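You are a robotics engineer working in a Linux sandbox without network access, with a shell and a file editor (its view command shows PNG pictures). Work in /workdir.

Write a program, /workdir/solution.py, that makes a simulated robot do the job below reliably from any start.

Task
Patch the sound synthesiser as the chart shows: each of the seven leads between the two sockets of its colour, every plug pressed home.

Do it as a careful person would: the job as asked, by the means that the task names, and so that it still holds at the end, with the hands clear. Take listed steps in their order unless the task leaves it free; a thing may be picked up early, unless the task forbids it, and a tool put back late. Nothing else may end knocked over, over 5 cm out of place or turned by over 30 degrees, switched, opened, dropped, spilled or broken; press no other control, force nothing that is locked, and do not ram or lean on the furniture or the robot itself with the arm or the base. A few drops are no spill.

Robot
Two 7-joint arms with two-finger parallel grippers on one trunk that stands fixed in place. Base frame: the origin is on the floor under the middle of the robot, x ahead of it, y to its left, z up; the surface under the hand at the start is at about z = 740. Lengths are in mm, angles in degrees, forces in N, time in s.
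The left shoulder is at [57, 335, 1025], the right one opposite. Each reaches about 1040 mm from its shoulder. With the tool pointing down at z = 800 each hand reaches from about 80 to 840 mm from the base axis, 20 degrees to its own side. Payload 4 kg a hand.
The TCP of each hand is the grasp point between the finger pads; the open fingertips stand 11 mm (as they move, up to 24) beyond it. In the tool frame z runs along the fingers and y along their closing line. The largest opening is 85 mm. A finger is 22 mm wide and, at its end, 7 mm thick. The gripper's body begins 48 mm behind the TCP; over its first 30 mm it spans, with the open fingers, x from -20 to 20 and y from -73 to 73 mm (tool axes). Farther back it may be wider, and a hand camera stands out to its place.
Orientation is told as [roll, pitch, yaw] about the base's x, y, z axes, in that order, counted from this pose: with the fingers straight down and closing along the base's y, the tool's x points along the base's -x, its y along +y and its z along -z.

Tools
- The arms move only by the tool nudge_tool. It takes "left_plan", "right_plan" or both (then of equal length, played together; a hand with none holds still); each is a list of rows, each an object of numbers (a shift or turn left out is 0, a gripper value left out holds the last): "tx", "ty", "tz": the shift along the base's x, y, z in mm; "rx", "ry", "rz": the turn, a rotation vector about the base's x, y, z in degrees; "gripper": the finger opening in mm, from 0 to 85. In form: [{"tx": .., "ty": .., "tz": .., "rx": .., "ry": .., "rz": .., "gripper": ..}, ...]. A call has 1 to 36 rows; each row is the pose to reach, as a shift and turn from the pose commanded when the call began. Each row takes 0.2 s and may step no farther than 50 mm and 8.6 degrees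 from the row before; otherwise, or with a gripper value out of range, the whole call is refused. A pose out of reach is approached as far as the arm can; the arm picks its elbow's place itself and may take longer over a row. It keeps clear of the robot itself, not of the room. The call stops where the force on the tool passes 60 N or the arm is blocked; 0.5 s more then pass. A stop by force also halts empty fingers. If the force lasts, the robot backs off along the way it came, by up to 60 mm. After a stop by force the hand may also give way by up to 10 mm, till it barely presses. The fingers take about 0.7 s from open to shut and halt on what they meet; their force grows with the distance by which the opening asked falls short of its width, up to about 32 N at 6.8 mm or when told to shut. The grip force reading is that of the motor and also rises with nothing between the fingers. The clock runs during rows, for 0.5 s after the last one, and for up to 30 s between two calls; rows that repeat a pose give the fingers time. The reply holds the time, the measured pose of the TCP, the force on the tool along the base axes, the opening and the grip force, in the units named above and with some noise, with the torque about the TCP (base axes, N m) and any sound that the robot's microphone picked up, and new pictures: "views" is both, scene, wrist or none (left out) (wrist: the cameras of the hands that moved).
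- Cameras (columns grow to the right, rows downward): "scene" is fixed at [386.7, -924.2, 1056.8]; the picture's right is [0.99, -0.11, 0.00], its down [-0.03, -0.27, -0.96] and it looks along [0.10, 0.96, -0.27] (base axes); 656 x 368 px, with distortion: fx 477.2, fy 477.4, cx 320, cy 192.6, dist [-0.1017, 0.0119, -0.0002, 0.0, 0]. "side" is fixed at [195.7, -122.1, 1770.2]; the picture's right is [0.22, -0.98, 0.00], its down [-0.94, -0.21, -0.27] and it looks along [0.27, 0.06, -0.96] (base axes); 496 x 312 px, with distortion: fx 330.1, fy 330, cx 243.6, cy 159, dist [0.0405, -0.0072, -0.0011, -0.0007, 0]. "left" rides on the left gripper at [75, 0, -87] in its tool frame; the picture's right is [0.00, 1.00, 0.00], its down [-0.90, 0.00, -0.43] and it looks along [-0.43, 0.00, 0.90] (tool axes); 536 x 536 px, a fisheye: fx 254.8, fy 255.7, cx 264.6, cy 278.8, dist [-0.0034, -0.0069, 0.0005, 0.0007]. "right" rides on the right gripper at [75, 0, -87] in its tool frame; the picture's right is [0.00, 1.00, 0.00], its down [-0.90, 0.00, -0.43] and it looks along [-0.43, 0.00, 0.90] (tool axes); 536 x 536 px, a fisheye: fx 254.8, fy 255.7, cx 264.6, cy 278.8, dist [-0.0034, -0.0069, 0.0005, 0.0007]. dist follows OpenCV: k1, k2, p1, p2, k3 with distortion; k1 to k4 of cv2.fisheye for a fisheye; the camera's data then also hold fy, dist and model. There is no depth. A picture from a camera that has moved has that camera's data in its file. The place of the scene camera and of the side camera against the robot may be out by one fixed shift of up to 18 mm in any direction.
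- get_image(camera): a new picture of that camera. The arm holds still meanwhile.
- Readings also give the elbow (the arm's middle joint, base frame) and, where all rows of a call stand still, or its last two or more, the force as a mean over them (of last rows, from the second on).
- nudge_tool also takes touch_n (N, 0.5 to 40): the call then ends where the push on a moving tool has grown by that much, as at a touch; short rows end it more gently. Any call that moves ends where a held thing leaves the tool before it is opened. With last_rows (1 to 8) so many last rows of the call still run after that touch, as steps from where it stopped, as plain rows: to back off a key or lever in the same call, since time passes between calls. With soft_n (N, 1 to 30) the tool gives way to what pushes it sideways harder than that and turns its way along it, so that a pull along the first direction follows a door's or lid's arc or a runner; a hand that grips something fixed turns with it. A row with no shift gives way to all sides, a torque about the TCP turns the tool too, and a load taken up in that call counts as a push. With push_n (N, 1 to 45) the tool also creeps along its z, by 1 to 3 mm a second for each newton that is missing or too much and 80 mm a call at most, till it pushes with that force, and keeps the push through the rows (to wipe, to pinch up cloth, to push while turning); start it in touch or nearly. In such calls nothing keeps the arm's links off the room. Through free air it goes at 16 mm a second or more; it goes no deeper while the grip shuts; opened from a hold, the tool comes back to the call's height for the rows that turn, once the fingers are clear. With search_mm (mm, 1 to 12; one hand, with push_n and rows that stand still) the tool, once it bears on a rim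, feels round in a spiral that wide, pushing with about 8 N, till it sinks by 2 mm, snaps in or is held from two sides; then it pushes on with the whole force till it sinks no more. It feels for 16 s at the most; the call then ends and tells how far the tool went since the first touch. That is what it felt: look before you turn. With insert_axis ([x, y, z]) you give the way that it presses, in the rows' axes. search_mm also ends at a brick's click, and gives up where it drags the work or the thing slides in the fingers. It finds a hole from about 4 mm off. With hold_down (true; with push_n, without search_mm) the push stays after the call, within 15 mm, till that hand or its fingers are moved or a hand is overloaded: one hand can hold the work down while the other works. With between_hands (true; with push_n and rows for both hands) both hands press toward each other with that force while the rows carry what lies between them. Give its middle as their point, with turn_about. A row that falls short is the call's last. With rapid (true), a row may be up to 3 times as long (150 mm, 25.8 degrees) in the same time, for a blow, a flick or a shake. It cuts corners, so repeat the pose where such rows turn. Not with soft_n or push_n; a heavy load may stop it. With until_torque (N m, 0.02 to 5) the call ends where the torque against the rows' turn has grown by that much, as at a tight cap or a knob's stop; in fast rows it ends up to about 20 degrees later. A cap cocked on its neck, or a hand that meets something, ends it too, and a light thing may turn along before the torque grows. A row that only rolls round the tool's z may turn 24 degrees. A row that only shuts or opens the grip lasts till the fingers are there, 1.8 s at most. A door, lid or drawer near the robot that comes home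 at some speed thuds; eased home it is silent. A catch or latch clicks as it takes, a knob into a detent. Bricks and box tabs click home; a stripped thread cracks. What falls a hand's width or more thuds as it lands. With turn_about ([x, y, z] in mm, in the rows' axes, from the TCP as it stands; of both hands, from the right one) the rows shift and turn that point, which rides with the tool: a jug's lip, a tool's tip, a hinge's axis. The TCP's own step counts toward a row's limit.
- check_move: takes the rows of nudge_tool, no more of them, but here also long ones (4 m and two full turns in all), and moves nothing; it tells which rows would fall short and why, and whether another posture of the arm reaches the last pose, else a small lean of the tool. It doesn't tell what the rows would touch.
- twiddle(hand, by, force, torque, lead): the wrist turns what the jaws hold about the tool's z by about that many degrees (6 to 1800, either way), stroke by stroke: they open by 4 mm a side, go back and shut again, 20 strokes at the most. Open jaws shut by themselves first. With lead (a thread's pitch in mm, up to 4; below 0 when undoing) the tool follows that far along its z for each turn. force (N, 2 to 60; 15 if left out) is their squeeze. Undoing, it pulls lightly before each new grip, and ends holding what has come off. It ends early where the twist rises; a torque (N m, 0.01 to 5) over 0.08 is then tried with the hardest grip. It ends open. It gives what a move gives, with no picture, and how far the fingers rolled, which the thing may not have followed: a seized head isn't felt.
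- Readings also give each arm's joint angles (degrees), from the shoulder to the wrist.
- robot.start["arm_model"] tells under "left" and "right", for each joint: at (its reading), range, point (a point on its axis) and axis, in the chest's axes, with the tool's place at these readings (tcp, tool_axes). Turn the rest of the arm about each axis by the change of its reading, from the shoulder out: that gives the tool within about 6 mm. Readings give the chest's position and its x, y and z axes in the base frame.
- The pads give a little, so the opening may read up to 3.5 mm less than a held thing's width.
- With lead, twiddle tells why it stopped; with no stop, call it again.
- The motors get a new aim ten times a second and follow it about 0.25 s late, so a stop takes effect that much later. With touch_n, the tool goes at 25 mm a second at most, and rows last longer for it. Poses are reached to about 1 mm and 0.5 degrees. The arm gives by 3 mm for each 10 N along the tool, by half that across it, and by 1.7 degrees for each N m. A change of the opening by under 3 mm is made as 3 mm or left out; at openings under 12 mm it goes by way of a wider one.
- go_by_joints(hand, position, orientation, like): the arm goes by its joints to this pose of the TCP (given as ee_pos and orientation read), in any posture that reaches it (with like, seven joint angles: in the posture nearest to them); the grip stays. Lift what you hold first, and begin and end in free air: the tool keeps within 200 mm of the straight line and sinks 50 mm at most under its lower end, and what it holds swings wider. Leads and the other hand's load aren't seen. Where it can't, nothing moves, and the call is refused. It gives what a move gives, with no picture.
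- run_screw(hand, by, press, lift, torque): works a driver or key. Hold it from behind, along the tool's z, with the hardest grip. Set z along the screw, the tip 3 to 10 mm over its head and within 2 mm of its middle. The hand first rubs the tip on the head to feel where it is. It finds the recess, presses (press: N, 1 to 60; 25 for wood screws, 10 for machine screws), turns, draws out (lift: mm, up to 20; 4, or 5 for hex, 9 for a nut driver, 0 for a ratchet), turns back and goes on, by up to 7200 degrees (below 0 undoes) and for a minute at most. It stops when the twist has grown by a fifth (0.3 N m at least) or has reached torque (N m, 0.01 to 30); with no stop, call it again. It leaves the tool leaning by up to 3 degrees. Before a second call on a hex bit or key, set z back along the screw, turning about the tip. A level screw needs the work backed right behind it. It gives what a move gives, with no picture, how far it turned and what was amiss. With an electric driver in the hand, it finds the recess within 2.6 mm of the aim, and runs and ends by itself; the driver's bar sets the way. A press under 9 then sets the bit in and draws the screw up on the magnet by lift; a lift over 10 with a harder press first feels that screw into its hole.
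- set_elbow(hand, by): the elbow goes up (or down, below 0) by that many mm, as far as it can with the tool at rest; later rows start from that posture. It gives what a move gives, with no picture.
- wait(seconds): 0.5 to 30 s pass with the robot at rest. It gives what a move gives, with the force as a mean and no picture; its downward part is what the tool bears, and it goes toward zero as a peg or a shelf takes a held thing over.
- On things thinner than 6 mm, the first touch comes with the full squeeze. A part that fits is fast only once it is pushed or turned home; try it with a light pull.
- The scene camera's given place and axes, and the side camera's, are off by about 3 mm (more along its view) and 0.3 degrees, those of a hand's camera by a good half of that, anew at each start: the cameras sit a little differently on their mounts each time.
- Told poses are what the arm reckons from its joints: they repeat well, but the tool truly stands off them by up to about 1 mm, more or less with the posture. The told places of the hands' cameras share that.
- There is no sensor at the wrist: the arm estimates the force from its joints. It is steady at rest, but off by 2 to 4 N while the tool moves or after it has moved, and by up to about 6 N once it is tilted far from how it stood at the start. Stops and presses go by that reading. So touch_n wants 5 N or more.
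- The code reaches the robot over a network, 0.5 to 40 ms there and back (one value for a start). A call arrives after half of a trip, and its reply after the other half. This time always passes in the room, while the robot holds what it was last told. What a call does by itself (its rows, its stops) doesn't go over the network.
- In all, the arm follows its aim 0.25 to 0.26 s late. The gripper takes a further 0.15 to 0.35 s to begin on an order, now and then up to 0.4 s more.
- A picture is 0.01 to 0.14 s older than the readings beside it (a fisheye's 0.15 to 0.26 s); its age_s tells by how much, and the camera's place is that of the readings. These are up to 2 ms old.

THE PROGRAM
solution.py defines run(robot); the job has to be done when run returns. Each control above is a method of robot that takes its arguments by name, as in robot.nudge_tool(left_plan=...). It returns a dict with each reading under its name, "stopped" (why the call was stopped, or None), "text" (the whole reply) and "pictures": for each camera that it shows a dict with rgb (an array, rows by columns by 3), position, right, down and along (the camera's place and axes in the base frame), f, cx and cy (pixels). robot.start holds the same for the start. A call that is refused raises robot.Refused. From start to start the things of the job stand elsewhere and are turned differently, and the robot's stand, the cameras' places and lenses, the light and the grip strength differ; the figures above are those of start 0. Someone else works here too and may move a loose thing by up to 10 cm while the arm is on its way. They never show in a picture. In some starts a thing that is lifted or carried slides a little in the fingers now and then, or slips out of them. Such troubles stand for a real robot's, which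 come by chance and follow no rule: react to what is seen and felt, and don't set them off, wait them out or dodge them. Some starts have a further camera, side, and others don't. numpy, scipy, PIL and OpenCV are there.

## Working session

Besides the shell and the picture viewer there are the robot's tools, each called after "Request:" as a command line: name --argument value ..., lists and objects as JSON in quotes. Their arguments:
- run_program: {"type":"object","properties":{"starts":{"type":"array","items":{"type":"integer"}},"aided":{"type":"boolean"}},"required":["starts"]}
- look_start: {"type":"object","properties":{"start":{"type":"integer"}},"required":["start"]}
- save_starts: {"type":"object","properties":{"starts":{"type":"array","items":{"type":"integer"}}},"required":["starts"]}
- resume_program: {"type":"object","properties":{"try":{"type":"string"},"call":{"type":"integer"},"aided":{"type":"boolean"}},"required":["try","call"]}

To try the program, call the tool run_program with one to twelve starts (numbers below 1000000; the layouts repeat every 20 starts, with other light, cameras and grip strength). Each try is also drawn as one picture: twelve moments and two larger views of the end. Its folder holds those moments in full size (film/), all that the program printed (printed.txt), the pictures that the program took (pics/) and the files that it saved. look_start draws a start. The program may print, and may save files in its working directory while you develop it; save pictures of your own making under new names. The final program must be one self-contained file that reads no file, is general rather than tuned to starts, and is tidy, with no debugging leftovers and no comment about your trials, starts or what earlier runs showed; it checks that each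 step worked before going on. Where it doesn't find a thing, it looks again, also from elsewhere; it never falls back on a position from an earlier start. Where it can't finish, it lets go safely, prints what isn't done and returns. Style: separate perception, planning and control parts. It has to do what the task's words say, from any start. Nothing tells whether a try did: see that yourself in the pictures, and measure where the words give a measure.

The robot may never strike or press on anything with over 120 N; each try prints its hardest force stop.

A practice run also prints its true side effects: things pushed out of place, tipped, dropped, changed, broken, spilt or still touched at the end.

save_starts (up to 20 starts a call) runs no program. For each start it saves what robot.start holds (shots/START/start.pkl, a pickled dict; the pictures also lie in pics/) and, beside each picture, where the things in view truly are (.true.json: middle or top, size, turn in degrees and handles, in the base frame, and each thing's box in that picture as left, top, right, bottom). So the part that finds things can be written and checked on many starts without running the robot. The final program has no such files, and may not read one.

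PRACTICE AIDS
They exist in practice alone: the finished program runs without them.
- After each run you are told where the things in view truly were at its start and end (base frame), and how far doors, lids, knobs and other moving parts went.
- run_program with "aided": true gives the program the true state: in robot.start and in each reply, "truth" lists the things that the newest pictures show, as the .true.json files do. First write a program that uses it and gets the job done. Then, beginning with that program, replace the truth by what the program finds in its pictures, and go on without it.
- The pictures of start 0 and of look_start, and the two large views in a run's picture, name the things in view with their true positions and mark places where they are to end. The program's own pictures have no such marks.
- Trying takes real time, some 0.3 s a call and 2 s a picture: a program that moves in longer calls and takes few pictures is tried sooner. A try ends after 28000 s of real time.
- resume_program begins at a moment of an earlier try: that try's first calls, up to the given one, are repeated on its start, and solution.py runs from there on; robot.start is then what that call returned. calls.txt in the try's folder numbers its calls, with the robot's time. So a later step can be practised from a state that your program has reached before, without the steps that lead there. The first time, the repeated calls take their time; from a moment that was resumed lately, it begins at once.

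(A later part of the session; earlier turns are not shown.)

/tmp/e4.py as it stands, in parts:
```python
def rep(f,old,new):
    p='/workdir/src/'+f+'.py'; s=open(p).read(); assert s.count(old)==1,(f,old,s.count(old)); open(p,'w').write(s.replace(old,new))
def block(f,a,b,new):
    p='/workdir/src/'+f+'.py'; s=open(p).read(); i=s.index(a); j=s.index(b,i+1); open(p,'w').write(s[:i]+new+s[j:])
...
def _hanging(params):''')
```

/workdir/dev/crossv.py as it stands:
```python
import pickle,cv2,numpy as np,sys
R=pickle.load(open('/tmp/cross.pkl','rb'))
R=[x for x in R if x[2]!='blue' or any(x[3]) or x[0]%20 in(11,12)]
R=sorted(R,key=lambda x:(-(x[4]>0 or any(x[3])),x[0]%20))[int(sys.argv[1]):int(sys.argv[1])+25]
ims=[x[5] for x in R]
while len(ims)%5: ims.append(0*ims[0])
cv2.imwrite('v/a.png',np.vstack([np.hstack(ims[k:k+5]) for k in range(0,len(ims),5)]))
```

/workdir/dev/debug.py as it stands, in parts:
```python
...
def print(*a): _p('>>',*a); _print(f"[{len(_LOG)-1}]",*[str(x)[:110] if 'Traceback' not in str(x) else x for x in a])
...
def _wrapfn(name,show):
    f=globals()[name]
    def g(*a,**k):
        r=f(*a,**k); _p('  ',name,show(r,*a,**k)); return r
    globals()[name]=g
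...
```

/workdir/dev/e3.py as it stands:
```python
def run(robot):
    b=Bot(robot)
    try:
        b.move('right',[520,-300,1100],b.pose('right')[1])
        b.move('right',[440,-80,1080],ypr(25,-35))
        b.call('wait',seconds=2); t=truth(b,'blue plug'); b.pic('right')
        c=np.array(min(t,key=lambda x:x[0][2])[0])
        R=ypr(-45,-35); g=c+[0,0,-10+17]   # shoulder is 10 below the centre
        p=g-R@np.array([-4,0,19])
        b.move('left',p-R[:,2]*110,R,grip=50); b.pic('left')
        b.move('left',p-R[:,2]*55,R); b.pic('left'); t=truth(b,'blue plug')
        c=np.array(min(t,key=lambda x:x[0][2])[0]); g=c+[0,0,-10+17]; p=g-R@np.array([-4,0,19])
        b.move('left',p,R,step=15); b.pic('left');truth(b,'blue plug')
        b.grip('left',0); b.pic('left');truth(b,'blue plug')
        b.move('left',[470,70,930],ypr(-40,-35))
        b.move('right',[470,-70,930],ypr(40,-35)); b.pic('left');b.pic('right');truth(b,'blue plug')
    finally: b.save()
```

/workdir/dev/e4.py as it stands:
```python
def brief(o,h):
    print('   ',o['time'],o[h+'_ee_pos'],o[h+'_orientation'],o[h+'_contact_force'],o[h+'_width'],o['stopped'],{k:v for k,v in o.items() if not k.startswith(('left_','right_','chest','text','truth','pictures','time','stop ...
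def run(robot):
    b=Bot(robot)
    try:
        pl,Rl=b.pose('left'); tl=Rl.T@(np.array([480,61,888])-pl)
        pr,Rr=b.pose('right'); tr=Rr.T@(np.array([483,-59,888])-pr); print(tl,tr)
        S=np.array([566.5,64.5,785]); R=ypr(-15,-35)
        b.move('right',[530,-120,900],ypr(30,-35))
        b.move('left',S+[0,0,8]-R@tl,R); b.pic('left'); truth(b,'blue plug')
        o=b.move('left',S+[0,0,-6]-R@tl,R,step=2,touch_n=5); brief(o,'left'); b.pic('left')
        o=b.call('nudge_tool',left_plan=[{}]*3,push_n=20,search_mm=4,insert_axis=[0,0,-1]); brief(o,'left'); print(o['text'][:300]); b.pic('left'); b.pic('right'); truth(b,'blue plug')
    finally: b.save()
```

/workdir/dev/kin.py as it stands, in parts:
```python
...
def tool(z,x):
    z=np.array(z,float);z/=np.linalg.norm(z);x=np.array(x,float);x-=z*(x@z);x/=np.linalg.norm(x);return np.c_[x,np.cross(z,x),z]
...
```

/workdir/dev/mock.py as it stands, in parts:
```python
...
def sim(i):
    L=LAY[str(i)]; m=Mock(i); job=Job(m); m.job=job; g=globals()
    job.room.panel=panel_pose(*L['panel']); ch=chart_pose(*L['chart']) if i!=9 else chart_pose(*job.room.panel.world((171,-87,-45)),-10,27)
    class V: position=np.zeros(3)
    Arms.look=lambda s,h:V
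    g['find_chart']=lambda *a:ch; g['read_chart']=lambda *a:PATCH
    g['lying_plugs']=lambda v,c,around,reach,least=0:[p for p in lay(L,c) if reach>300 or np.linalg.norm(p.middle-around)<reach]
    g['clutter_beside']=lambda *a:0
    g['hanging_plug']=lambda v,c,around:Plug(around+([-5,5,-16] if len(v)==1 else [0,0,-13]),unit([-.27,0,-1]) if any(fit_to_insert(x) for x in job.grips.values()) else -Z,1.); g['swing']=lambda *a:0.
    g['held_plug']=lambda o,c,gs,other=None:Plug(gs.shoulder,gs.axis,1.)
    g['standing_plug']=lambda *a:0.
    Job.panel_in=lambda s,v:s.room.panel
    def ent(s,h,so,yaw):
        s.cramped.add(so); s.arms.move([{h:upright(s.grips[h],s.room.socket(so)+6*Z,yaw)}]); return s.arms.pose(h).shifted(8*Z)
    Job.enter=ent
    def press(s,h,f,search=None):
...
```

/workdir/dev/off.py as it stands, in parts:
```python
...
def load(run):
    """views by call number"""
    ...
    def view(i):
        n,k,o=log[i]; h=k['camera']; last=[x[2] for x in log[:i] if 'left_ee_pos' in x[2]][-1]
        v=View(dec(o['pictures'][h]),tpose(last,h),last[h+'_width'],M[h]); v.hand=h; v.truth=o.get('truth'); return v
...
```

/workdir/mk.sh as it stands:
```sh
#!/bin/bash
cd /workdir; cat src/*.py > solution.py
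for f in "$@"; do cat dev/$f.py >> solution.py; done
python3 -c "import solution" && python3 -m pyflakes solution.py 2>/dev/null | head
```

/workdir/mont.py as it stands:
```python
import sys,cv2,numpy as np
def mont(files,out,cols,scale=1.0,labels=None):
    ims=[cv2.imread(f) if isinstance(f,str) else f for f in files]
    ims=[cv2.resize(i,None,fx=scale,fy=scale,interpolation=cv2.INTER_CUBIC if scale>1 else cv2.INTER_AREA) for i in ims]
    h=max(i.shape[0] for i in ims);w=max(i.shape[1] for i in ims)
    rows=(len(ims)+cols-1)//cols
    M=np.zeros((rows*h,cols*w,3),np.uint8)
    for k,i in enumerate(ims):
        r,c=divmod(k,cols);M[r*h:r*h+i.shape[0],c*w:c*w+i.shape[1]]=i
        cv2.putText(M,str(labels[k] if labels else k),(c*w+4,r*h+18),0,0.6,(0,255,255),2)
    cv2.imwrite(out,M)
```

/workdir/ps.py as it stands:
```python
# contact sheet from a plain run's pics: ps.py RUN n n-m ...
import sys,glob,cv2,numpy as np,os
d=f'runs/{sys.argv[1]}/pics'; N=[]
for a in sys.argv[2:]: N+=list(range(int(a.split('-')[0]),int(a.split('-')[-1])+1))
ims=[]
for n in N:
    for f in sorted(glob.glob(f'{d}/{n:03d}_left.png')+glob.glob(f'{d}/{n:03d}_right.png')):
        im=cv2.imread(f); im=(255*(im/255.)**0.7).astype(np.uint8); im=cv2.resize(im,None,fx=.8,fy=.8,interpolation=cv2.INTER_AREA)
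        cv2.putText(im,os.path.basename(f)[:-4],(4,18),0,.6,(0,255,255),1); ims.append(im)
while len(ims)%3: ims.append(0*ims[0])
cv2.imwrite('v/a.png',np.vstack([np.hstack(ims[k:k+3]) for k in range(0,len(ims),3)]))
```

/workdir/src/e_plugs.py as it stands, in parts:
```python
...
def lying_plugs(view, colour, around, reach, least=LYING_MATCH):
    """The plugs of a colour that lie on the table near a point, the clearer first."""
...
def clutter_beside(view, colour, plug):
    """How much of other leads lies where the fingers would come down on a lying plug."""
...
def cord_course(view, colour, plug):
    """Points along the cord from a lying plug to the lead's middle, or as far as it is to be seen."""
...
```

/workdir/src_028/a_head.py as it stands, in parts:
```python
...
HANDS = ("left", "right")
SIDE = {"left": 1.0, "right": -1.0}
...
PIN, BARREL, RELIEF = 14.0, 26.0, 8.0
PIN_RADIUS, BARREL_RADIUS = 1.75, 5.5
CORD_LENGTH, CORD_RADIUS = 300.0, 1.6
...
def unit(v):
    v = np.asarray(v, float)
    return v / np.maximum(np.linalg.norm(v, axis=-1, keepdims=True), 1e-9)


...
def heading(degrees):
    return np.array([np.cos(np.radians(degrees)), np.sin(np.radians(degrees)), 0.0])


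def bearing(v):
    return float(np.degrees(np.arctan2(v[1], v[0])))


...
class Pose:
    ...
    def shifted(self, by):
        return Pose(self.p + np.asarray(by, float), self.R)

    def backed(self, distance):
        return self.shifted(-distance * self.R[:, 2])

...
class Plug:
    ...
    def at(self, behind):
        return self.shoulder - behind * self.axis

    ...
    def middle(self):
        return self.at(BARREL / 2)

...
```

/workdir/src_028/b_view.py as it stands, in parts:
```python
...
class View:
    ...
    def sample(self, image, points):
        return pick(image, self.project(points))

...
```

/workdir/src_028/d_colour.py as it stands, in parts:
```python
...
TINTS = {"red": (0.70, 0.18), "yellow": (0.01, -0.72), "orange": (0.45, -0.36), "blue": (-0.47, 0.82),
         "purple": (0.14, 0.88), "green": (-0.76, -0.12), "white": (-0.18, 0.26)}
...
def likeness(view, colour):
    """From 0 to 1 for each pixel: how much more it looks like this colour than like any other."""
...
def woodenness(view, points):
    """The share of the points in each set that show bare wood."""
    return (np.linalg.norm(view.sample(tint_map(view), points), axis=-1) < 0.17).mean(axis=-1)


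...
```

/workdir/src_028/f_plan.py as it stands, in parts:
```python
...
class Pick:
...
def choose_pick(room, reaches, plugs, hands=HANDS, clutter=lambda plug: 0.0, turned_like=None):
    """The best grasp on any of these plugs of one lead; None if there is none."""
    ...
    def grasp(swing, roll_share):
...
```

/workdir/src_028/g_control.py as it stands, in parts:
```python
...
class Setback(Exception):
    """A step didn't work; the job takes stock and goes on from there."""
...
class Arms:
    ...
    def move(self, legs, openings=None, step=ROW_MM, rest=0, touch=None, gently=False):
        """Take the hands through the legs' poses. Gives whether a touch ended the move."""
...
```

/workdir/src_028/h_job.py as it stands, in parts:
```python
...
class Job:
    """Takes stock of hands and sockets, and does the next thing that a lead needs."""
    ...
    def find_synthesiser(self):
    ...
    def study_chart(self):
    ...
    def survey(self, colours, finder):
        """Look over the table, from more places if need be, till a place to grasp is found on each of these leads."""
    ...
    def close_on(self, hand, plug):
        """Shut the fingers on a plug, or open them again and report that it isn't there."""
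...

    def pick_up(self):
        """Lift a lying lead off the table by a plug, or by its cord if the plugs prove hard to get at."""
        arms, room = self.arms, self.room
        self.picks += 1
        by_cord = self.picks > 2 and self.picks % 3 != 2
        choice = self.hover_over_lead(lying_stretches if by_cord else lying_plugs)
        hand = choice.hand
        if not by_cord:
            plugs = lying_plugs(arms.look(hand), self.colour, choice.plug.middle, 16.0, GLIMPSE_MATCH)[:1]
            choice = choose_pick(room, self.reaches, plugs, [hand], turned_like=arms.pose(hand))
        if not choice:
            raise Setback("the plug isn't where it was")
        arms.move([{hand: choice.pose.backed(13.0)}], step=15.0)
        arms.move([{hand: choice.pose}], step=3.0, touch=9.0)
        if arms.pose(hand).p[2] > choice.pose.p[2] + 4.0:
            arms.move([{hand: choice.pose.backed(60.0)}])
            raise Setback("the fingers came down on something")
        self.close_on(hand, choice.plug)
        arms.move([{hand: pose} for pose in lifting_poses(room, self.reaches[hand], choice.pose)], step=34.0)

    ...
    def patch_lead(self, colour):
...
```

View /workdir/v/a.png

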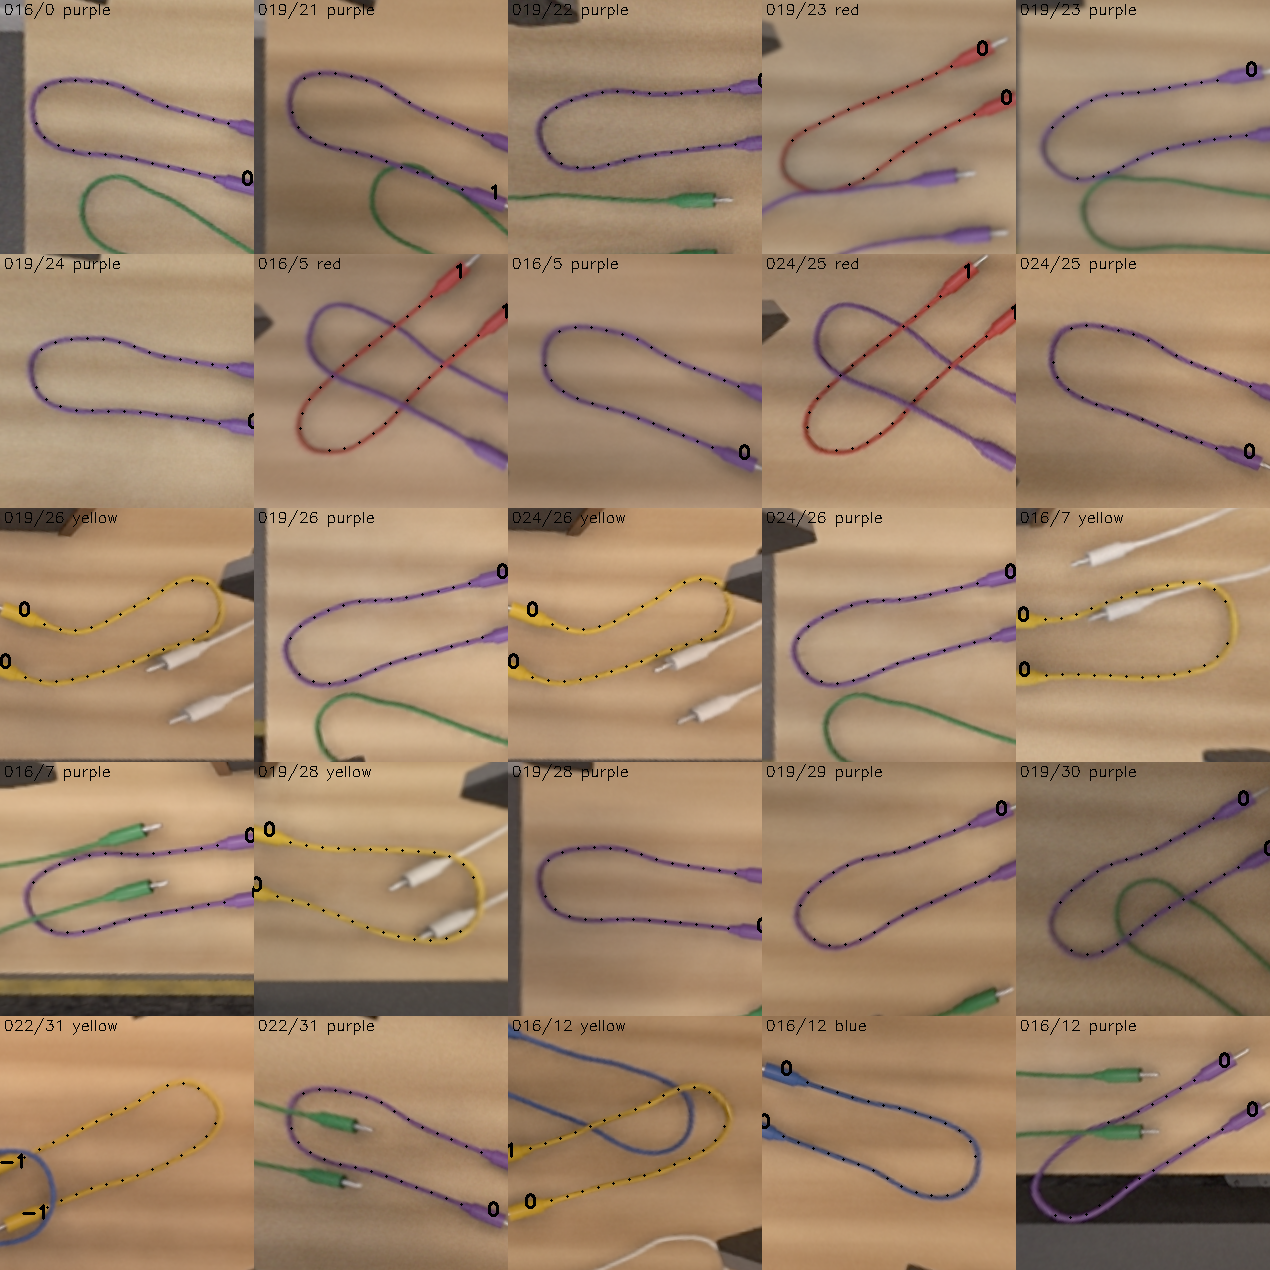

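```bash
cd /workdir; cat > /tmp/c2.py <<'EOF'
exec(open('dev/off.py').read())
import re
from multiprocessing import Pool
def one(d):
    run=os.path.basename(d); out=[]
    try: log,view=load(run); tr=open(d+'/trace.txt').read()
    except Exception as e: return out
    for m in re.finditer(r'\[(\d+)\|\d+\] pick_up (\w+)',tr):
        i,c=int(m[1]),m[2]
        js=[j for j in range(i+1,min(i+6,len(log))) if log[j][0]=='get_image']
        if not js or (js[0]+1<len(log) and log[js[0]+1][0]=='get_image'): continue
        v=view(js[0]); P=lying_plugs(v,c,v.tool.p,170.)
        for p in P:
            course=cord_course(v,c,p)
            if len(course)<12: continue
            sideways = np.cross(Z, unit(np.gradient(course, axis=0)))
            strip = course[:, None] + np.arange(-6,6.1,1)[:, None] * sideways[:, None]
            out.append((run,c,{n:v.sample(likeness(v,n),strip) for n in TINTS},v.sees(course)))
    return out
D=[d for r in '016 019 022 023 024'.split() for d in sorted(glob.glob(f'runs/{r}_start*'))]
with Pool(2) as p: R=[x for o in p.map(one,D) for x in o]
pickle.dump(R,open('/tmp/strips.pkl','wb'))
EOF
python3 /tmp/c2.py; cat > /tmp/c3.py <<'EOF'
import pickle,numpy as np
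from scipy import ndimage
R=pickle.load(open('/tmp/strips.pkl','rb')); rest=[]
for run,c,L,sees in R:
    names=[n for n in L if n!=c]
    o=np.array([L[n][:,[1,11]] for n in names])
    b=ndimage.maximum_filter1d(ndimage.uniform_filter1d(o,3,axis=1),25,axis=1).min(axis=2)
    own=L[c][:,5:8].max(axis=1); med=np.median(own)
    if b.max()>0.08:
        k=np.unravel_index(b.argmax(),b.shape); f=np.flatnonzero(b.max(axis=0)>min(0.25,b.max()*.9))[0]
        print(run[:3],run[9:],c,names[k[0]],f'{b.max():.2f} at {f} own min {own[f:f+25].min():.2f} med {med:.2f} len {len(own)}')
    else: rest.append(own[:135].min()/med)
print(len(rest),np.percentile(rest,[0,1,5,20,50]).round(2))
EOF
python3 /tmp/c3.py
```

```text
016 0 blue white 0.23 at 0 own min 0.99 med 0.83 len 150
016 0 green white 0.18 at 0 own min 0.98 med 0.86 len 150
016 12 red white 0.23 at 94 own min 0.73 med 0.96 len 150
016 12 red white 0.15 at 73 own min 0.84 med 0.94 len 150
016 12 yellow blue 0.75 at 35 own min 0.74 med 1.00 len 150
016 12 orange red 0.35 at 116 own min 0.96 med 1.00 len 150
016 12 blue white 0.09 at 0 own min 0.99 med 0.86 len 150
016 12 blue white 0.17 at 0 own min 0.91 med 0.76 len 150
016 12 purple white 0.17 at 62 own min 0.47 med 1.00 len 80
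016 12 purple white 0.18 at 57 own min 1.00 med 1.00 len 150
016 5 red purple 0.84 at 19 own min 0.92 med 0.74 len 150
016 5 red purple 0.71 at 22 own min 0.80 med 0.82 len 150
016 5 blue white 0.18 at 0 own min 0.92 med 0.86 len 150
016 5 blue white 0.18 at 0 own min 0.95 med 0.82 len 136
016 5 purple white 0.11 at 135 own min 0.44 med 0.84 len 150
016 5 green white 0.08 at 118 own min 0.48 med 0.68 len 150
016 5 green white 0.11 at 117 own min 0.35 med 0.62 len 150
016 7 red white 0.09 at 132 own min 0.63 med 0.93 len 150
016 7 yellow white 0.28 at 116 own min 0.66 med 0.91 len 150
016 7 blue white 0.29 at 0 own min 0.78 med 0.70 len 150
016 7 purple white 0.30 at 68 own min 0.78 med 0.98 len 140
016 7 purple white 0.24 at 98 own min 0.73 med 0.96 len 150
016 7 green white 0.10 at 36 own min 0.82 med 0.89 len 150
016 7 green white 0.18 at 33 own min 0.79 med 0.84 len 150
019 21 red white 0.09 at 106 own min 0.64 med 0.84 len 150
019 21 red white 0.12 at 75 own min 0.77 med 0.88 len 150
019 21 orange white 0.10 at 9 own min 0.91 med 0.99 len 150
019 21 blue white 0.14 at 0 own min 0.94 med 0.91 len 150
019 21 blue white 0.10 at 0 own min 0.90 med 0.89 len 150
019 21 purple green 0.69 at 43 own min 0.94 med 0.98 len 150
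019 21 purple white 0.09 at 137 own min 0.66 med 0.95 len 150
019 22 blue white 0.10 at 84 own min 0.59 med 0.71 len 135
019 22 purple white 0.31 at 107 own min 0.79 med 0.98 len 150
019 22 purple white 0.28 at 0 own min 0.99 med 0.98 len 150
019 22 green white 0.26 at 129 own min 0.64 med 0.93 len 150
019 22 green white 0.28 at 106 own min 0.57 med 0.94 len 150
019 23 red white 0.16 at 86 own min 0.41 med 0.72 len 135
019 23 red white 0.26 at 90 own min 0.40 med 0.72 len 116
019 23 orange white 0.29 at 67 own min 0.65 med 0.97 len 150
019 23 blue white 0.21 at 0 own min 0.97 med 0.92 len 150
019 23 blue white 0.11 at 0 own min 0.96 med 0.97 len 150
019 23 purple white 0.31 at 66 own min 0.63 med 0.76 len 140
019 23 purple white 0.17 at 57 own min 0.54 med 0.66 len 139
019 24 blue white 0.19 at 0 own min 0.95 med 0.96 len 150
019 24 purple white 0.18 at 106 own min 0.78 med 0.96 len 150
019 24 purple white 0.17 at 110 own min 0.63 med 0.91 len 150
019 24 green white 0.17 at 15 own min 0.80 med 0.80 len 150
019 24 green white 0.24 at 24 own min 0.79 med 0.81 len 150
019 26 yellow orange 0.14 at 128 own min 0.79 med 1.00 len 141
019 26 blue white 0.08 at 84 own min 0.61 med 0.80 len 150
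019 26 purple white 0.19 at 77 own min 0.89 med 0.95 len 150
019 26 purple white 0.28 at 56 own min 0.90 med 0.97 len 150
019 26 green white 0.21 at 9 own min 0.98 med 0.91 len 150
019 28 red white 0.08 at 83 own min 0.78 med 0.90 len 150
019 28 yellow white 0.42 at 112 own min 0.27 med 0.91 len 150
019 28 blue white 0.24 at 0 own min 0.51 med 0.53 len 125
019 28 purple white 0.22 at 59 own min 0.88 med 0.96 len 150
019 28 purple white 0.23 at 118 own min 0.77 med 0.96 len 150
019 28 green white 0.13 at 9 own min 0.74 med 0.80 len 150
019 28 green white 0.25 at 123 own min 0.40 med 0.84 len 150
019 29 blue white 0.09 at 0 own min 0.72 med 0.66 len 132
019 29 blue white 0.17 at 6 own min 0.68 med 0.72 len 133
019 29 purple white 0.17 at 66 own min 0.77 med 0.92 len 150
019 29 green white 0.17 at 136 own min 0.56 med 0.79 len 150
019 29 green white 0.32 at 73 own min 0.99 med 0.97 len 150
019 30 red white 0.21 at 107 own min 0.40 med 0.52 len 145
019 30 red white 0.25 at 91 own min 0.44 med 0.60 len 150
019 30 blue white 0.14 at 9 own min 0.73 med 0.71 len 150
019 30 blue white 0.16 at 0 own min 0.88 med 0.73 len 134
019 30 purple white 0.40 at 36 own min 0.87 med 0.80 len 148
019 30 purple white 0.29 at 7 own min 0.88 med 0.67 len 141
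022 31 red white 0.12 at 97 own min 0.60 med 0.89 len 150
022 31 yellow blue 0.77 at 0 own min 0.00 med 0.96 len 150
022 31 yellow blue 0.77 at 0 own min 0.00 med 0.98 len 150
022 31 purple white 0.19 at 135 own min 0.63 med 0.96 len 148
022 33 blue white 0.12 at 83 own min 0.66 med 0.79 len 150
022 33 purple white 0.32 at 52 own min 0.81 med 0.86 len 150
022 33 purple white 0.17 at 0 own min 0.98 med 0.97 len 150
022 33 green white 0.30 at 129 own min 0.60 med 0.80 len 150
022 33 green white 0.16 at 55 own min 0.82 med 1.00 len 150
022 34 blue white 0.16 at 109 own min 0.30 med 0.71 len 124
022 34 blue white 0.09 at 0 own min 0.84 med 0.59 len 126
022 34 purple white 0.47 at 48 own min 0.72 med 0.81 len 129
022 34 purple white 0.17 at 28 own min 0.74 med 0.90 len 72
022 34 green white 0.41 at 91 own min 0.48 med 0.62 len 150
022 34 green white 0.43 at 98 own min 0.52 med 0.67 len 150
022 35 red purple 0.73 at 51 own min 0.77 med 0.93 len 150
022 35 red purple 0.91 at 30 own min 0.05 med 0.75 len 150
022 35 blue white 0.16 at 0 own min 0.97 med 0.88 len 150
022 35 blue white 0.13 at 0 own min 1.00 med 0.93 len 150
022 35 purple white 0.56 at 17 own min 0.99 med 0.99 len 150
022 35 purple white 0.61 at 6 own min 0.98 med 0.93 len 150
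023 35 red purple 0.67 at 51 own min 0.80 med 0.96 len 150
023 35 red purple 0.85 at 30 own min 0.00 med 0.74 len 150
023 35 purple white 0.47 at 12 own min 1.00 med 1.00 len 150
023 35 purple white 0.50 at 0 own min 0.99 med 0.96 len 150
023 35 green white 0.12 at 0 own min 0.76 med 0.79 len 150
023 35 green white 0.21 at 0 own min 0.75 med 0.77 len 150
023 36 blue white 0.15 at 0 own min 0.93 med 0.79 len 150
023 36 blue white 0.18 at 62 own min 0.77 med 0.90 len 150
023 36 purple white 0.25 at 19 own min 0.98 med 0.96 len 150
023 36 green white 0.37 at 94 own min 0.56 med 0.69 len 150
023 36 green white 0.21 at 111 own min 0.50 med 0.77 len 150
023 37 red white 0.10 at 87 own min 0.69 med 0.89 len 150
023 37 red white 0.19 at 95 own min 0.94 med 0.98 len 150
023 37 blue white 0.12 at 0 own min 0.85 med 0.66 len 131
023 37 blue white 0.11 at 0 own min 0.61 med 0.72 len 108
023 37 purple white 0.14 at 52 own min 0.88 med 0.99 len 70
023 37 purple green 0.78 at 23 own min 0.96 med 1.00 len 150
023 38 purple white 0.21 at 130 own min 0.71 med 0.99 len 150
023 38 purple white 0.14 at 137 own min 0.80 med 0.98 len 150
023 38 green white 0.17 at 115 own min 0.58 med 0.85 len 150
023 38 green white 0.30 at 122 own min 0.52 med 0.87 len 150
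024 25 red purple 0.91 at 19 own min 0.98 med 0.98 len 150
024 25 red purple 0.90 at 19 own min 1.00 med 0.98 len 150
024 25 blue white 0.19 at 0 own min 0.94 med 0.94 len 150
024 25 blue white 0.17 at 0 own min 1.00 med 0.90 len 150
024 25 purple white 0.34 at 133 own min 0.83 med 1.00 len 150
024 26 purple white 0.24 at 73 own min 0.89 med 0.99 len 150
024 26 purple white 0.25 at 57 own min 0.91 med 0.97 len 150
024 26 green white 0.17 at 10 own min 0.88 med 0.91 len 150
024 26 green white 0.08 at 12 own min 0.86 med 0.87 len 150
024 38 red white 0.09 at 117 own min 0.69 med 0.96 len 150
024 38 blue white 0.10 at 11 own min 0.68 med 0.64 len 124
024 38 purple white 0.14 at 128 own min 0.73 med 0.97 len 150
024 38 purple white 0.24 at 136 own min 0.78 med 0.98 len 150
024 38 green white 0.10 at 30 own min 0.71 med 0.73 len 150
024 38 green white 0.10 at 50 own min 0.78 med 0.85 len 150
024 39 red white 0.15 at 80 own min 0.83 med 0.97 len 150
024 39 red white 0.08 at 136 own min 0.69 med 0.98 len 150
024 39 purple white 0.10 at 42 own min 0.86 med 0.94 len 150
024 39 purple white 0.27 at 113 own min 0.74 med 0.97 len 150
024 39 green white 0.22 at 131 own min 0.58 med 0.86 len 150
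024 39 green yellow 0.27 at 85 own min 0.81 med 0.99 len 150
194 [0.47 0.49 0.59 0.7  0.82]
```

```bash
cd /workdir; head -4 /tmp/e3.py > /tmp/e4.py; cat >> /tmp/e4.py <<'EOF'
block('e_plugs','def cord_course','def _hanging(params):','''def cord_course(view, colour, plug):
    """Points a millimetre apart along the cord, from a lying plug to the lead's middle."""
    like, bends, ahead = likeness(view, colour), np.arange(-24.0, 25.0, 4.0), np.arange(2.0, 17.0, 2.0)
    course, way = [plug.at(BARREL + RELIEF) - (BARREL_RADIUS - CORD_RADIUS) * Z], bearing(-plug.axis)
    while len(course) < CORD_LENGTH / 2:
        ways = np.array([heading(way + bend) for bend in bends])
        best = np.argmax(view.sample(like, course[-1] + ahead[:, None] * ways[:, None]).mean(axis=1) - 0.003 * np.abs(bends))
        course.append(course[-1] + ways[best])
        way += 0.3 * bends[best]
    return np.array(course)


def first_crossing(view, colour, plug):
    """1 if the cord behind a lying plug lies on the first lead that it crosses, -1 if under it, 0 if it crosses none."""
    course = cord_course(view, colour, plug)
    sideways = np.cross(Z, unit(np.gradient(course, axis=0)))
    flanks = view.sample(view.log, np.array([course + 5.0 * sideways, course - 5.0 * sideways]))
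    marked = np.linalg.norm(flanks - ndimage.median_filter(flanks, (1, 41, 1)), axis=2) > 0.3
    crossed = np.flatnonzero(ndimage.maximum_filter1d(marked, 27, axis=1).all(axis=0))
    if not len(crossed):
        return 0
    own = view.sample(likeness(view, colour), np.array([course - sideways, course, course + sideways])).max(axis=0)
    return 1 if own[crossed[0]:crossed[0] + 27].min() > 0.6 * np.median(own) else -1


''')
EOF
python3 /tmp/e4.py; python3 dev/cross.py 016 019 022 023 024; sed -i 's/(x\[4\]>0 or any(x\[3\]))/any(x[3])/' dev/crossv.py; python3 dev/crossv.py 0
```

```text
164 views; 25 with crossings; 48 near but none; short 0
[('016', 12, 'pur', [-1, 1]), ('022', 35, 'red', [1, -1]), ('023', 35, 'red', [1, -1]), ('023', 37, 'pur', [-1, 1])]
```

View /workdir/v/a.png

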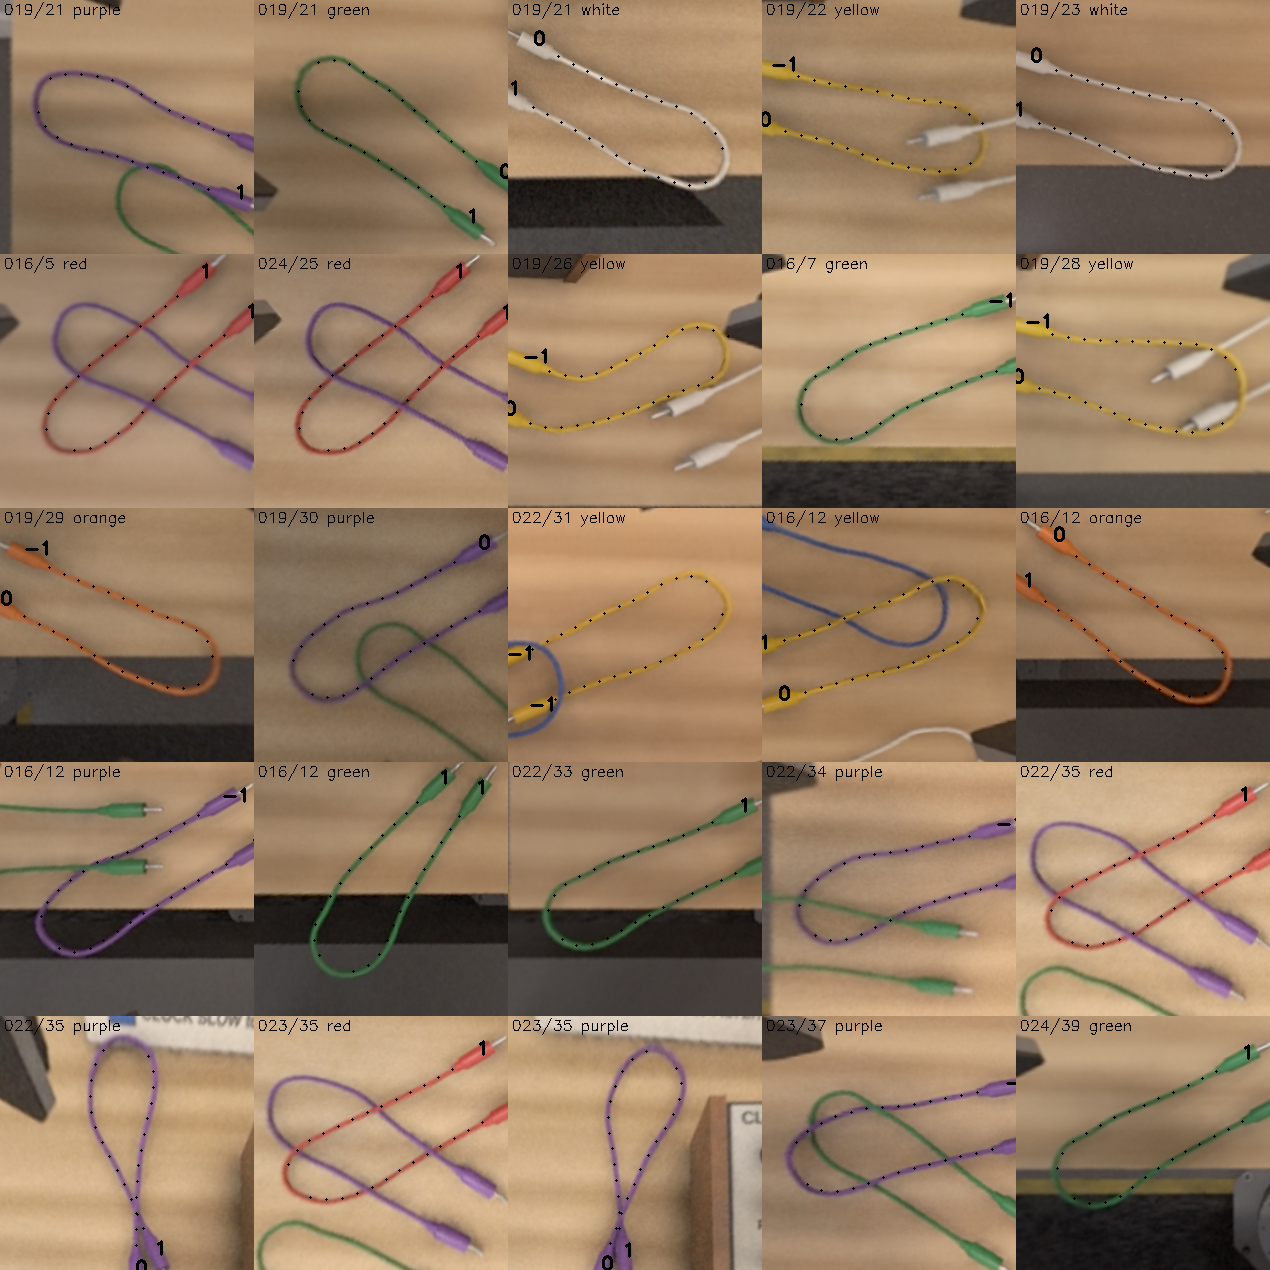

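```bash
cd /workdir; head -4 /tmp/e3.py > /tmp/e4.py; cat >> /tmp/e4.py <<'EOF'
rep('e_plugs','''    crossed = np.flatnonzero(ndimage.maximum_filter1d(marked, 27, axis=1).all(axis=0))
''','''    on_table = woodenness(view, course[:, None] + 24.0 * np.array([heading(degrees) for degrees in range(0, 360, 10)])) > 0.5
    crossed = np.flatnonzero(ndimage.maximum_filter1d(marked, 27, axis=1).all(axis=0) & ndimage.minimum_filter1d(on_table, 27))
''')
rep('e_plugs','def _hanging(params):','''def rated(view, colour, plugs):
    """A lead's lying plugs, their scores lowered where another lead would come along with them.

    A lead that is woven with another winds round it, unless it is lifted by the end that lies on top.
    """
    crossings = [0 if plug.inset else first_crossing(view, colour, plug) for plug in plugs]
    return [replace(plug, score=plug.score - 10.0 * clutter_beside(view, colour, plug) - 3.5 * (crossing < 0 < max(crossings)))
            for plug, crossing in zip(plugs, crossings)]


def _hanging(params):''')
rep('a_head','import dataclass, field','import dataclass, field, replace')
rep('f_plan','hands=HANDS, clutter=lambda plug: 0.0, turned_like','hands=HANDS, turned_like')
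rep('f_plan','''merit + 20.0 * plug.score - 200.0 * clutter(plug)
                  - 0.1 * max(0.0, 40.0 - SIDE[hand] * plug.middle[1]) - 35.0''','''merit + 20.0 * plug.score - 0.1 * max(0.0, 40.0 - SIDE[hand] * plug.middle[1])
                  - 35.0''')
rep('h_job','''        plugs = finder(view, colour, choice.plug.middle, 170.0)
        choice = choose_pick(room, self.reaches, plugs, [hand], lambda plug: clutter_beside(view, colour, plug))
''','''        choice = choose_pick(room, self.reaches, rated(view, colour, finder(view, colour, choice.plug.middle, 170.0)), [hand])
''')
EOF
python3 /tmp/e4.py; python3 dev/cross.py 016 019 022 023 024; sed -i "s/g\['clutter_beside'\]=lambda \*a:0/g['rated']=lambda v,c,p:p/" dev/mock.py
cat > cl.py <<'EOF'
# compact call list of a plain run: cl.py RUN from to ; shows picture numbers
import sys,glob,os
d=f'runs/{sys.argv[1]}'; pics=sorted((int(os.path.basename(f).split('_')[0]),os.path.basename(f).split('_')[1][0]) for f in glob.glob(d+'/pics/*.png') if not os.path.basename(f).startswith('000'))
import json
for n,h in pics:
    if int(sys.argv[2])<=n<=int(sys.argv[3]):
        j=json.load(open(glob.glob(f'{d}/pics/{n:03d}_*.json')[0])); print(f"{n}{h}:{','.join(str(round(x)) for x in j['position'])}",end=' ')
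EOF
python3 cl.py 028_start52 420 640
```

```text
164 views; 18 with crossings; 48 near but none; short 0
[('022', 35, 'red', [1, -1]), ('023', 35, 'red', [1, -1]), ('023', 37, 'pur', [-1, 1])]
420l:216,-69,983 422l:216,-69,983 424l:216,-69,983 426l:216,-69,983 429l:369,-27,912 432r:360,-111,864 441r:332,-118,882 443l:285,10,865 450l:256,20,882 452l:282,186,969 455l:347,160,886 460l:348,294,1071 461r:348,-284,1071 463l:313,180,976 467l:346,162,886 472l:348,295,1070 473r:348,-284,1071 476l:301,184,953 484r:315,-26,1008 486r:315,-26,1008 488r:315,-26,1008 490r:315,-26,1008 492r:187,98,972 494r:187,98,972 497r:271,126,882 504l:314,38,1007 506l:314,38,1007 508l:314,38,1007 510l:314,38,1007 512l:226,-75,985 514l:226,-74,985 516l:226,-74,985 518l:226,-74,985 521l:397,-39,925 524r:332,-114,865 531r:301,-126,882 533l:264,78,841 539l:261,77,841 543l:260,76,842 550l:224,77,853 552r:299,-220,980 555r:275,-182,891 561l:313,35,1006 563l:313,35,1006 565l:313,35,1006 567l:313,35,1006 569l:224,-81,988 571l:224,-81,988 573l:224,-81,988 575l:224,-81,988 578l:305,-87,920 584r:314,-28,1008 586r:314,-28,1008 588r:213,71,987 590r:213,70,987 593r:380,32,910 595r:364,-155,854 602r:329,-161,870 604l:288,-58,857 614l:258,-51,878 616l:261,123,987 617r:299,-154,987 619l:289,189,946 620r:317,-219,946 
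```

```bash
cd /workdir; python3 ps.py 028_start52 452 455 460 463 467 476; python3 - <<'EOF'
import cv2,numpy as np
ims=[]
for n in (452,455,463,467,476):
    im=cv2.imread(f'/workdir/runs/028_start52/pics/{n}_left.png')[120:400,130:410]
    ims.append(cv2.resize((255*(im/255.)**.7).astype(np.uint8),None,fx=1.5,fy=1.5))
ims.append(0*ims[0]); cv2.imwrite('/workdir/v/a.png',np.vstack([np.hstack(ims[:3]),np.hstack(ims[3:])]))
EOF
```

```text
(no output)
```

View /workdir/v/a.png

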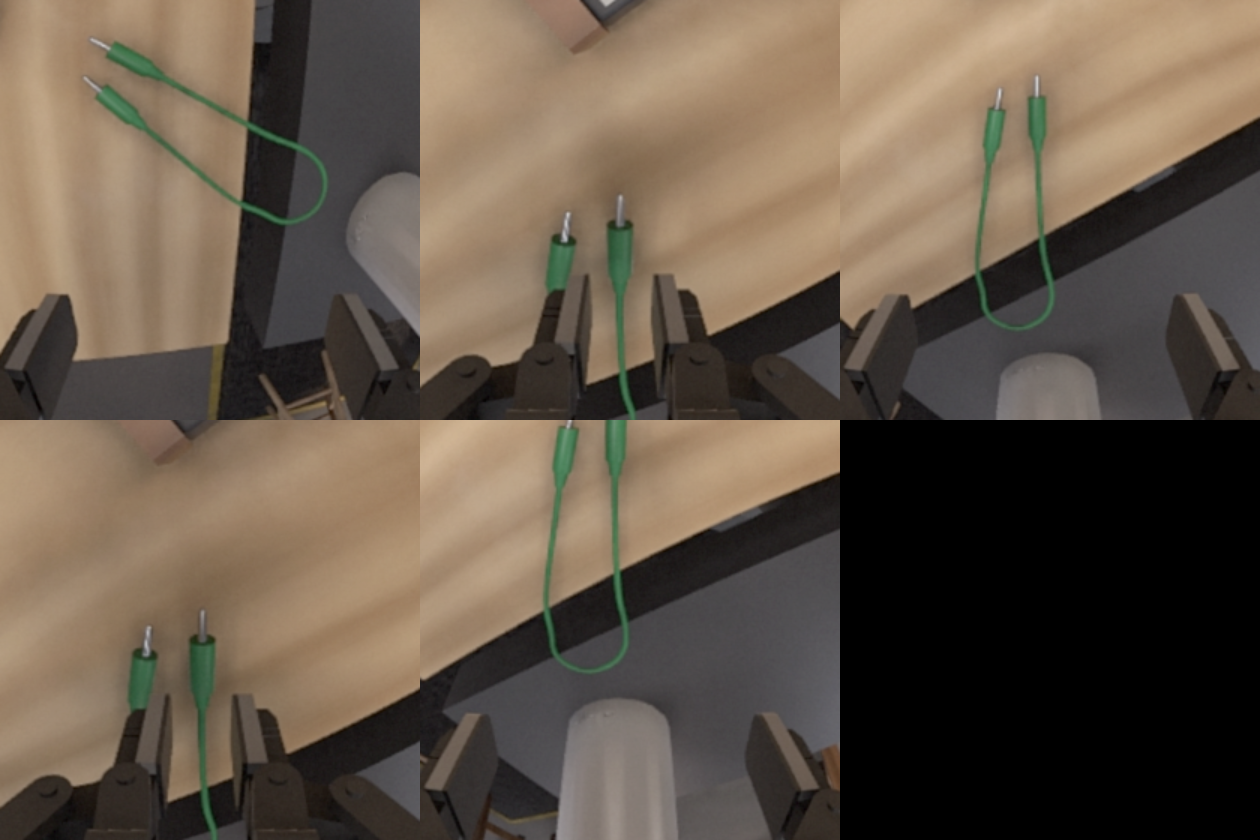

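```bash
cd /workdir; head -4 /tmp/e3.py > /tmp/e4.py; cat >> /tmp/e4.py <<'EOF'
block('h_job','''        arms.move([{hand: choice.pose.backed(13.0)}], step=15.0)''','''        self.close_on(hand, choice.plug)''','''        self.straddle(hand, choice.pose)
''')
rep('h_job','    def pick_up(self):','''    def straddle(self, hand, grasp):
        """Lower the open fingers round a lying plug, a little to one side if they come down on a neighbour."""
        arms = self.arms
        for pose in (grasp.shifted(aside * grasp.R[:, 1]) for aside in (0.0, 3.0, -3.0)):
            arms.move([{hand: pose.backed(13.0)}], step=15.0)
            arms.move([{hand: pose}], step=3.0, touch=9.0)
            if arms.pose(hand).p[2] < pose.p[2] + 4.0:
                return
        arms.move([{hand: grasp.backed(60.0)}])
        raise Setback("the fingers came down on something")

    def pick_up(self):''')
EOF
python3 /tmp/e4.py; python3 cl.py 028_start52 235 345; echo; python3 cl.py 028_start54 235 345
```

```text
235r:211,76,981 238r:211,76,981 240r:211,76,981 243r:377,35,912 245r:353,-57,861 253r:323,-68,876 255l:307,57,858 265l:277,63,875 267r:494,-198,981 269r:510,-153,891 279l:314,36,1006 281l:314,36,1007 283l:314,36,1007 285l:314,36,1007 287l:236,-94,981 290l:236,-94,980 292l:236,-94,981 294l:236,-94,981 297l:307,-84,922 305r:315,-26,1007 307r:315,-26,1007 309r:215,76,981 311r:215,76,981 314r:380,30,914 316l:294,125,861 321l:294,125,862 332l:262,120,893 340l:314,37,1008 342l:314,37,1008 344l:314,37,1008 
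240l:396,-26,877 242r:628,-313,983 244r:634,-267,894 251l:368,-64,1007 253l:368,-64,1007 255l:368,-64,1007 257l:368,-64,1007 259l:292,-199,979 261l:292,-199,979 264l:362,-186,909 270r:369,-127,1008 272r:369,-127,1008 274r:269,-32,986 276r:269,-32,986 278r:269,-32,986 280r:269,-32,986 284r:434,-71,914 286l:435,72,867 292l:435,71,862 297l:434,73,863 302l:436,72,864 308l:433,74,863 312l:437,72,856 325l:367,-65,1008 327l:367,-65,1008 329l:258,-192,975 331l:257,-192,975 334l:302,-220,883 337r:425,-164,860 
```

```bash
cd /workdir; python3 - <<'EOF'
import cv2,numpy as np,glob
ims=[]
for r,n in ((52,316),(52,321),(52,332),(52,314),(54,286),(54,292),(54,297),(54,302),(54,308),(54,312),(54,264),(54,337)):
    im=cv2.imread(glob.glob(f'/workdir/runs/028_start{r}/pics/{n}_*.png')[0])[180:380,165:365]
    im=cv2.resize((255*(im/255.)**.7).astype(np.uint8),None,fx=1.7,fy=1.7); cv2.putText(im,f'{r}/{n}',(4,18),0,.6,(0,0,255),1); ims.append(im)
cv2.imwrite('/workdir/v/a.png',np.vstack([np.hstack(ims[k:k+4]) for k in (0,4,8)]))
EOF
```

```text
(no output)
```

View /workdir/v/a.png

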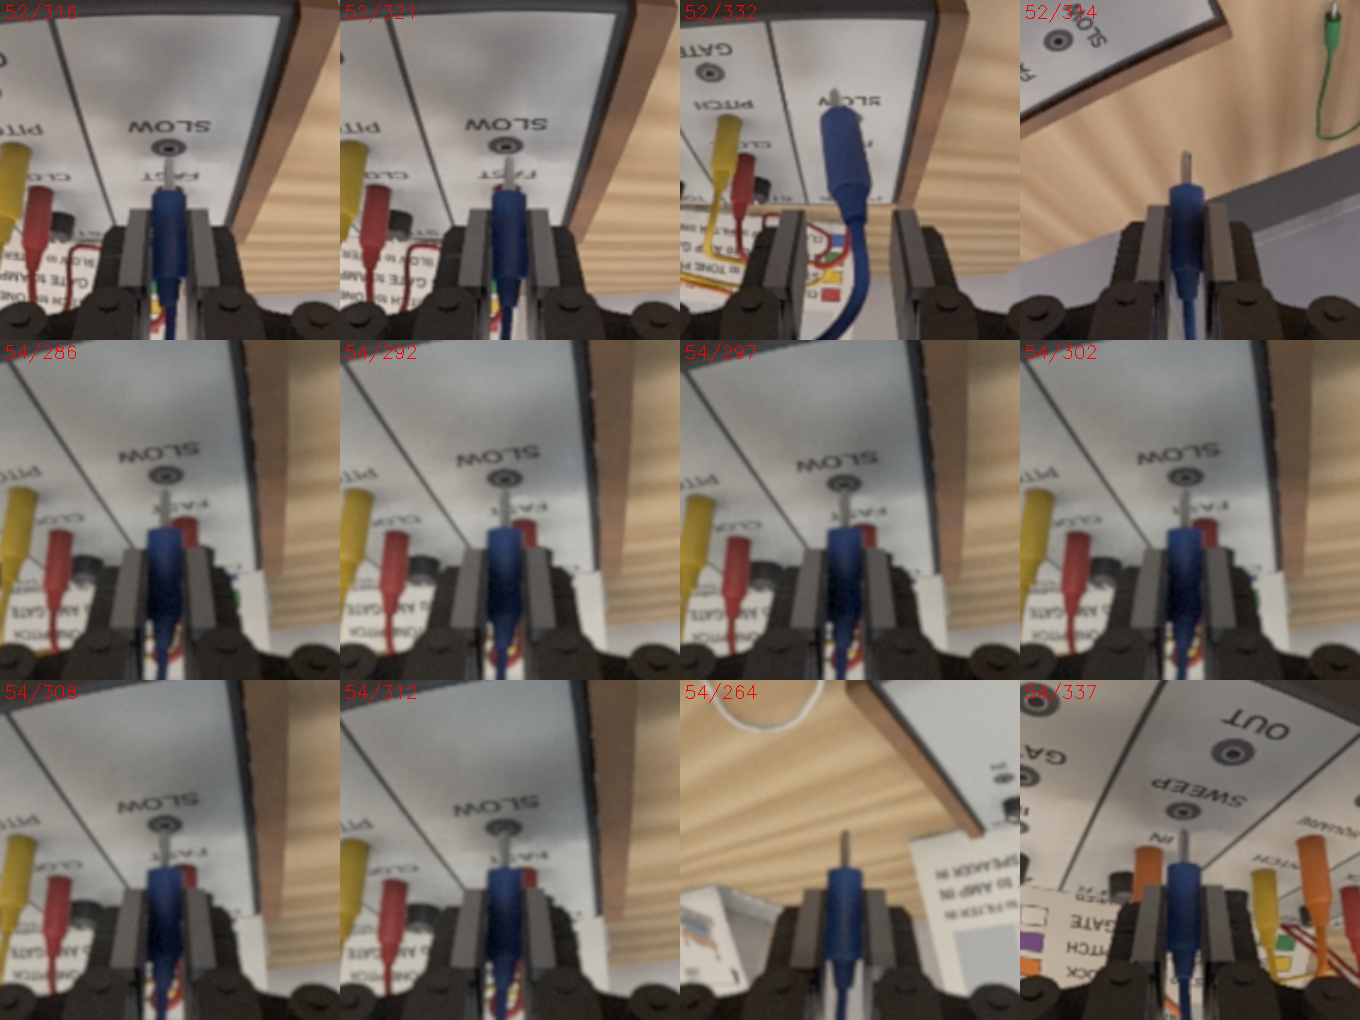

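```bash
cd /workdir; cat > dev/four.py <<'EOF'

# dev: only the first four leads
def _do(s):
    s.find_synthesiser(); s.study_chart(); s.survey(list(s.patch),lying_plugs)
    for c in ('red','yellow','orange','blue'): s.patch_lead(c)
Job.do=_do
_S['most']=8; _S['tmax']=650
EOF
cat >> dev/debug.py <<'EOF'
_wrapfn('rated',lambda r,*a:' '.join(f'{p.middle} {p.score:.2f}' for p in r[:2]))
EOF
./mk.sh debug four; python3 dev/mock.py 3 | cut -c1-100
```

```text
3 t 511 calls 246 seated 14 gap 86 hand_over/whi gbj hand_over/red:l:7 hand_over/red:l:3 plug_in/red
```

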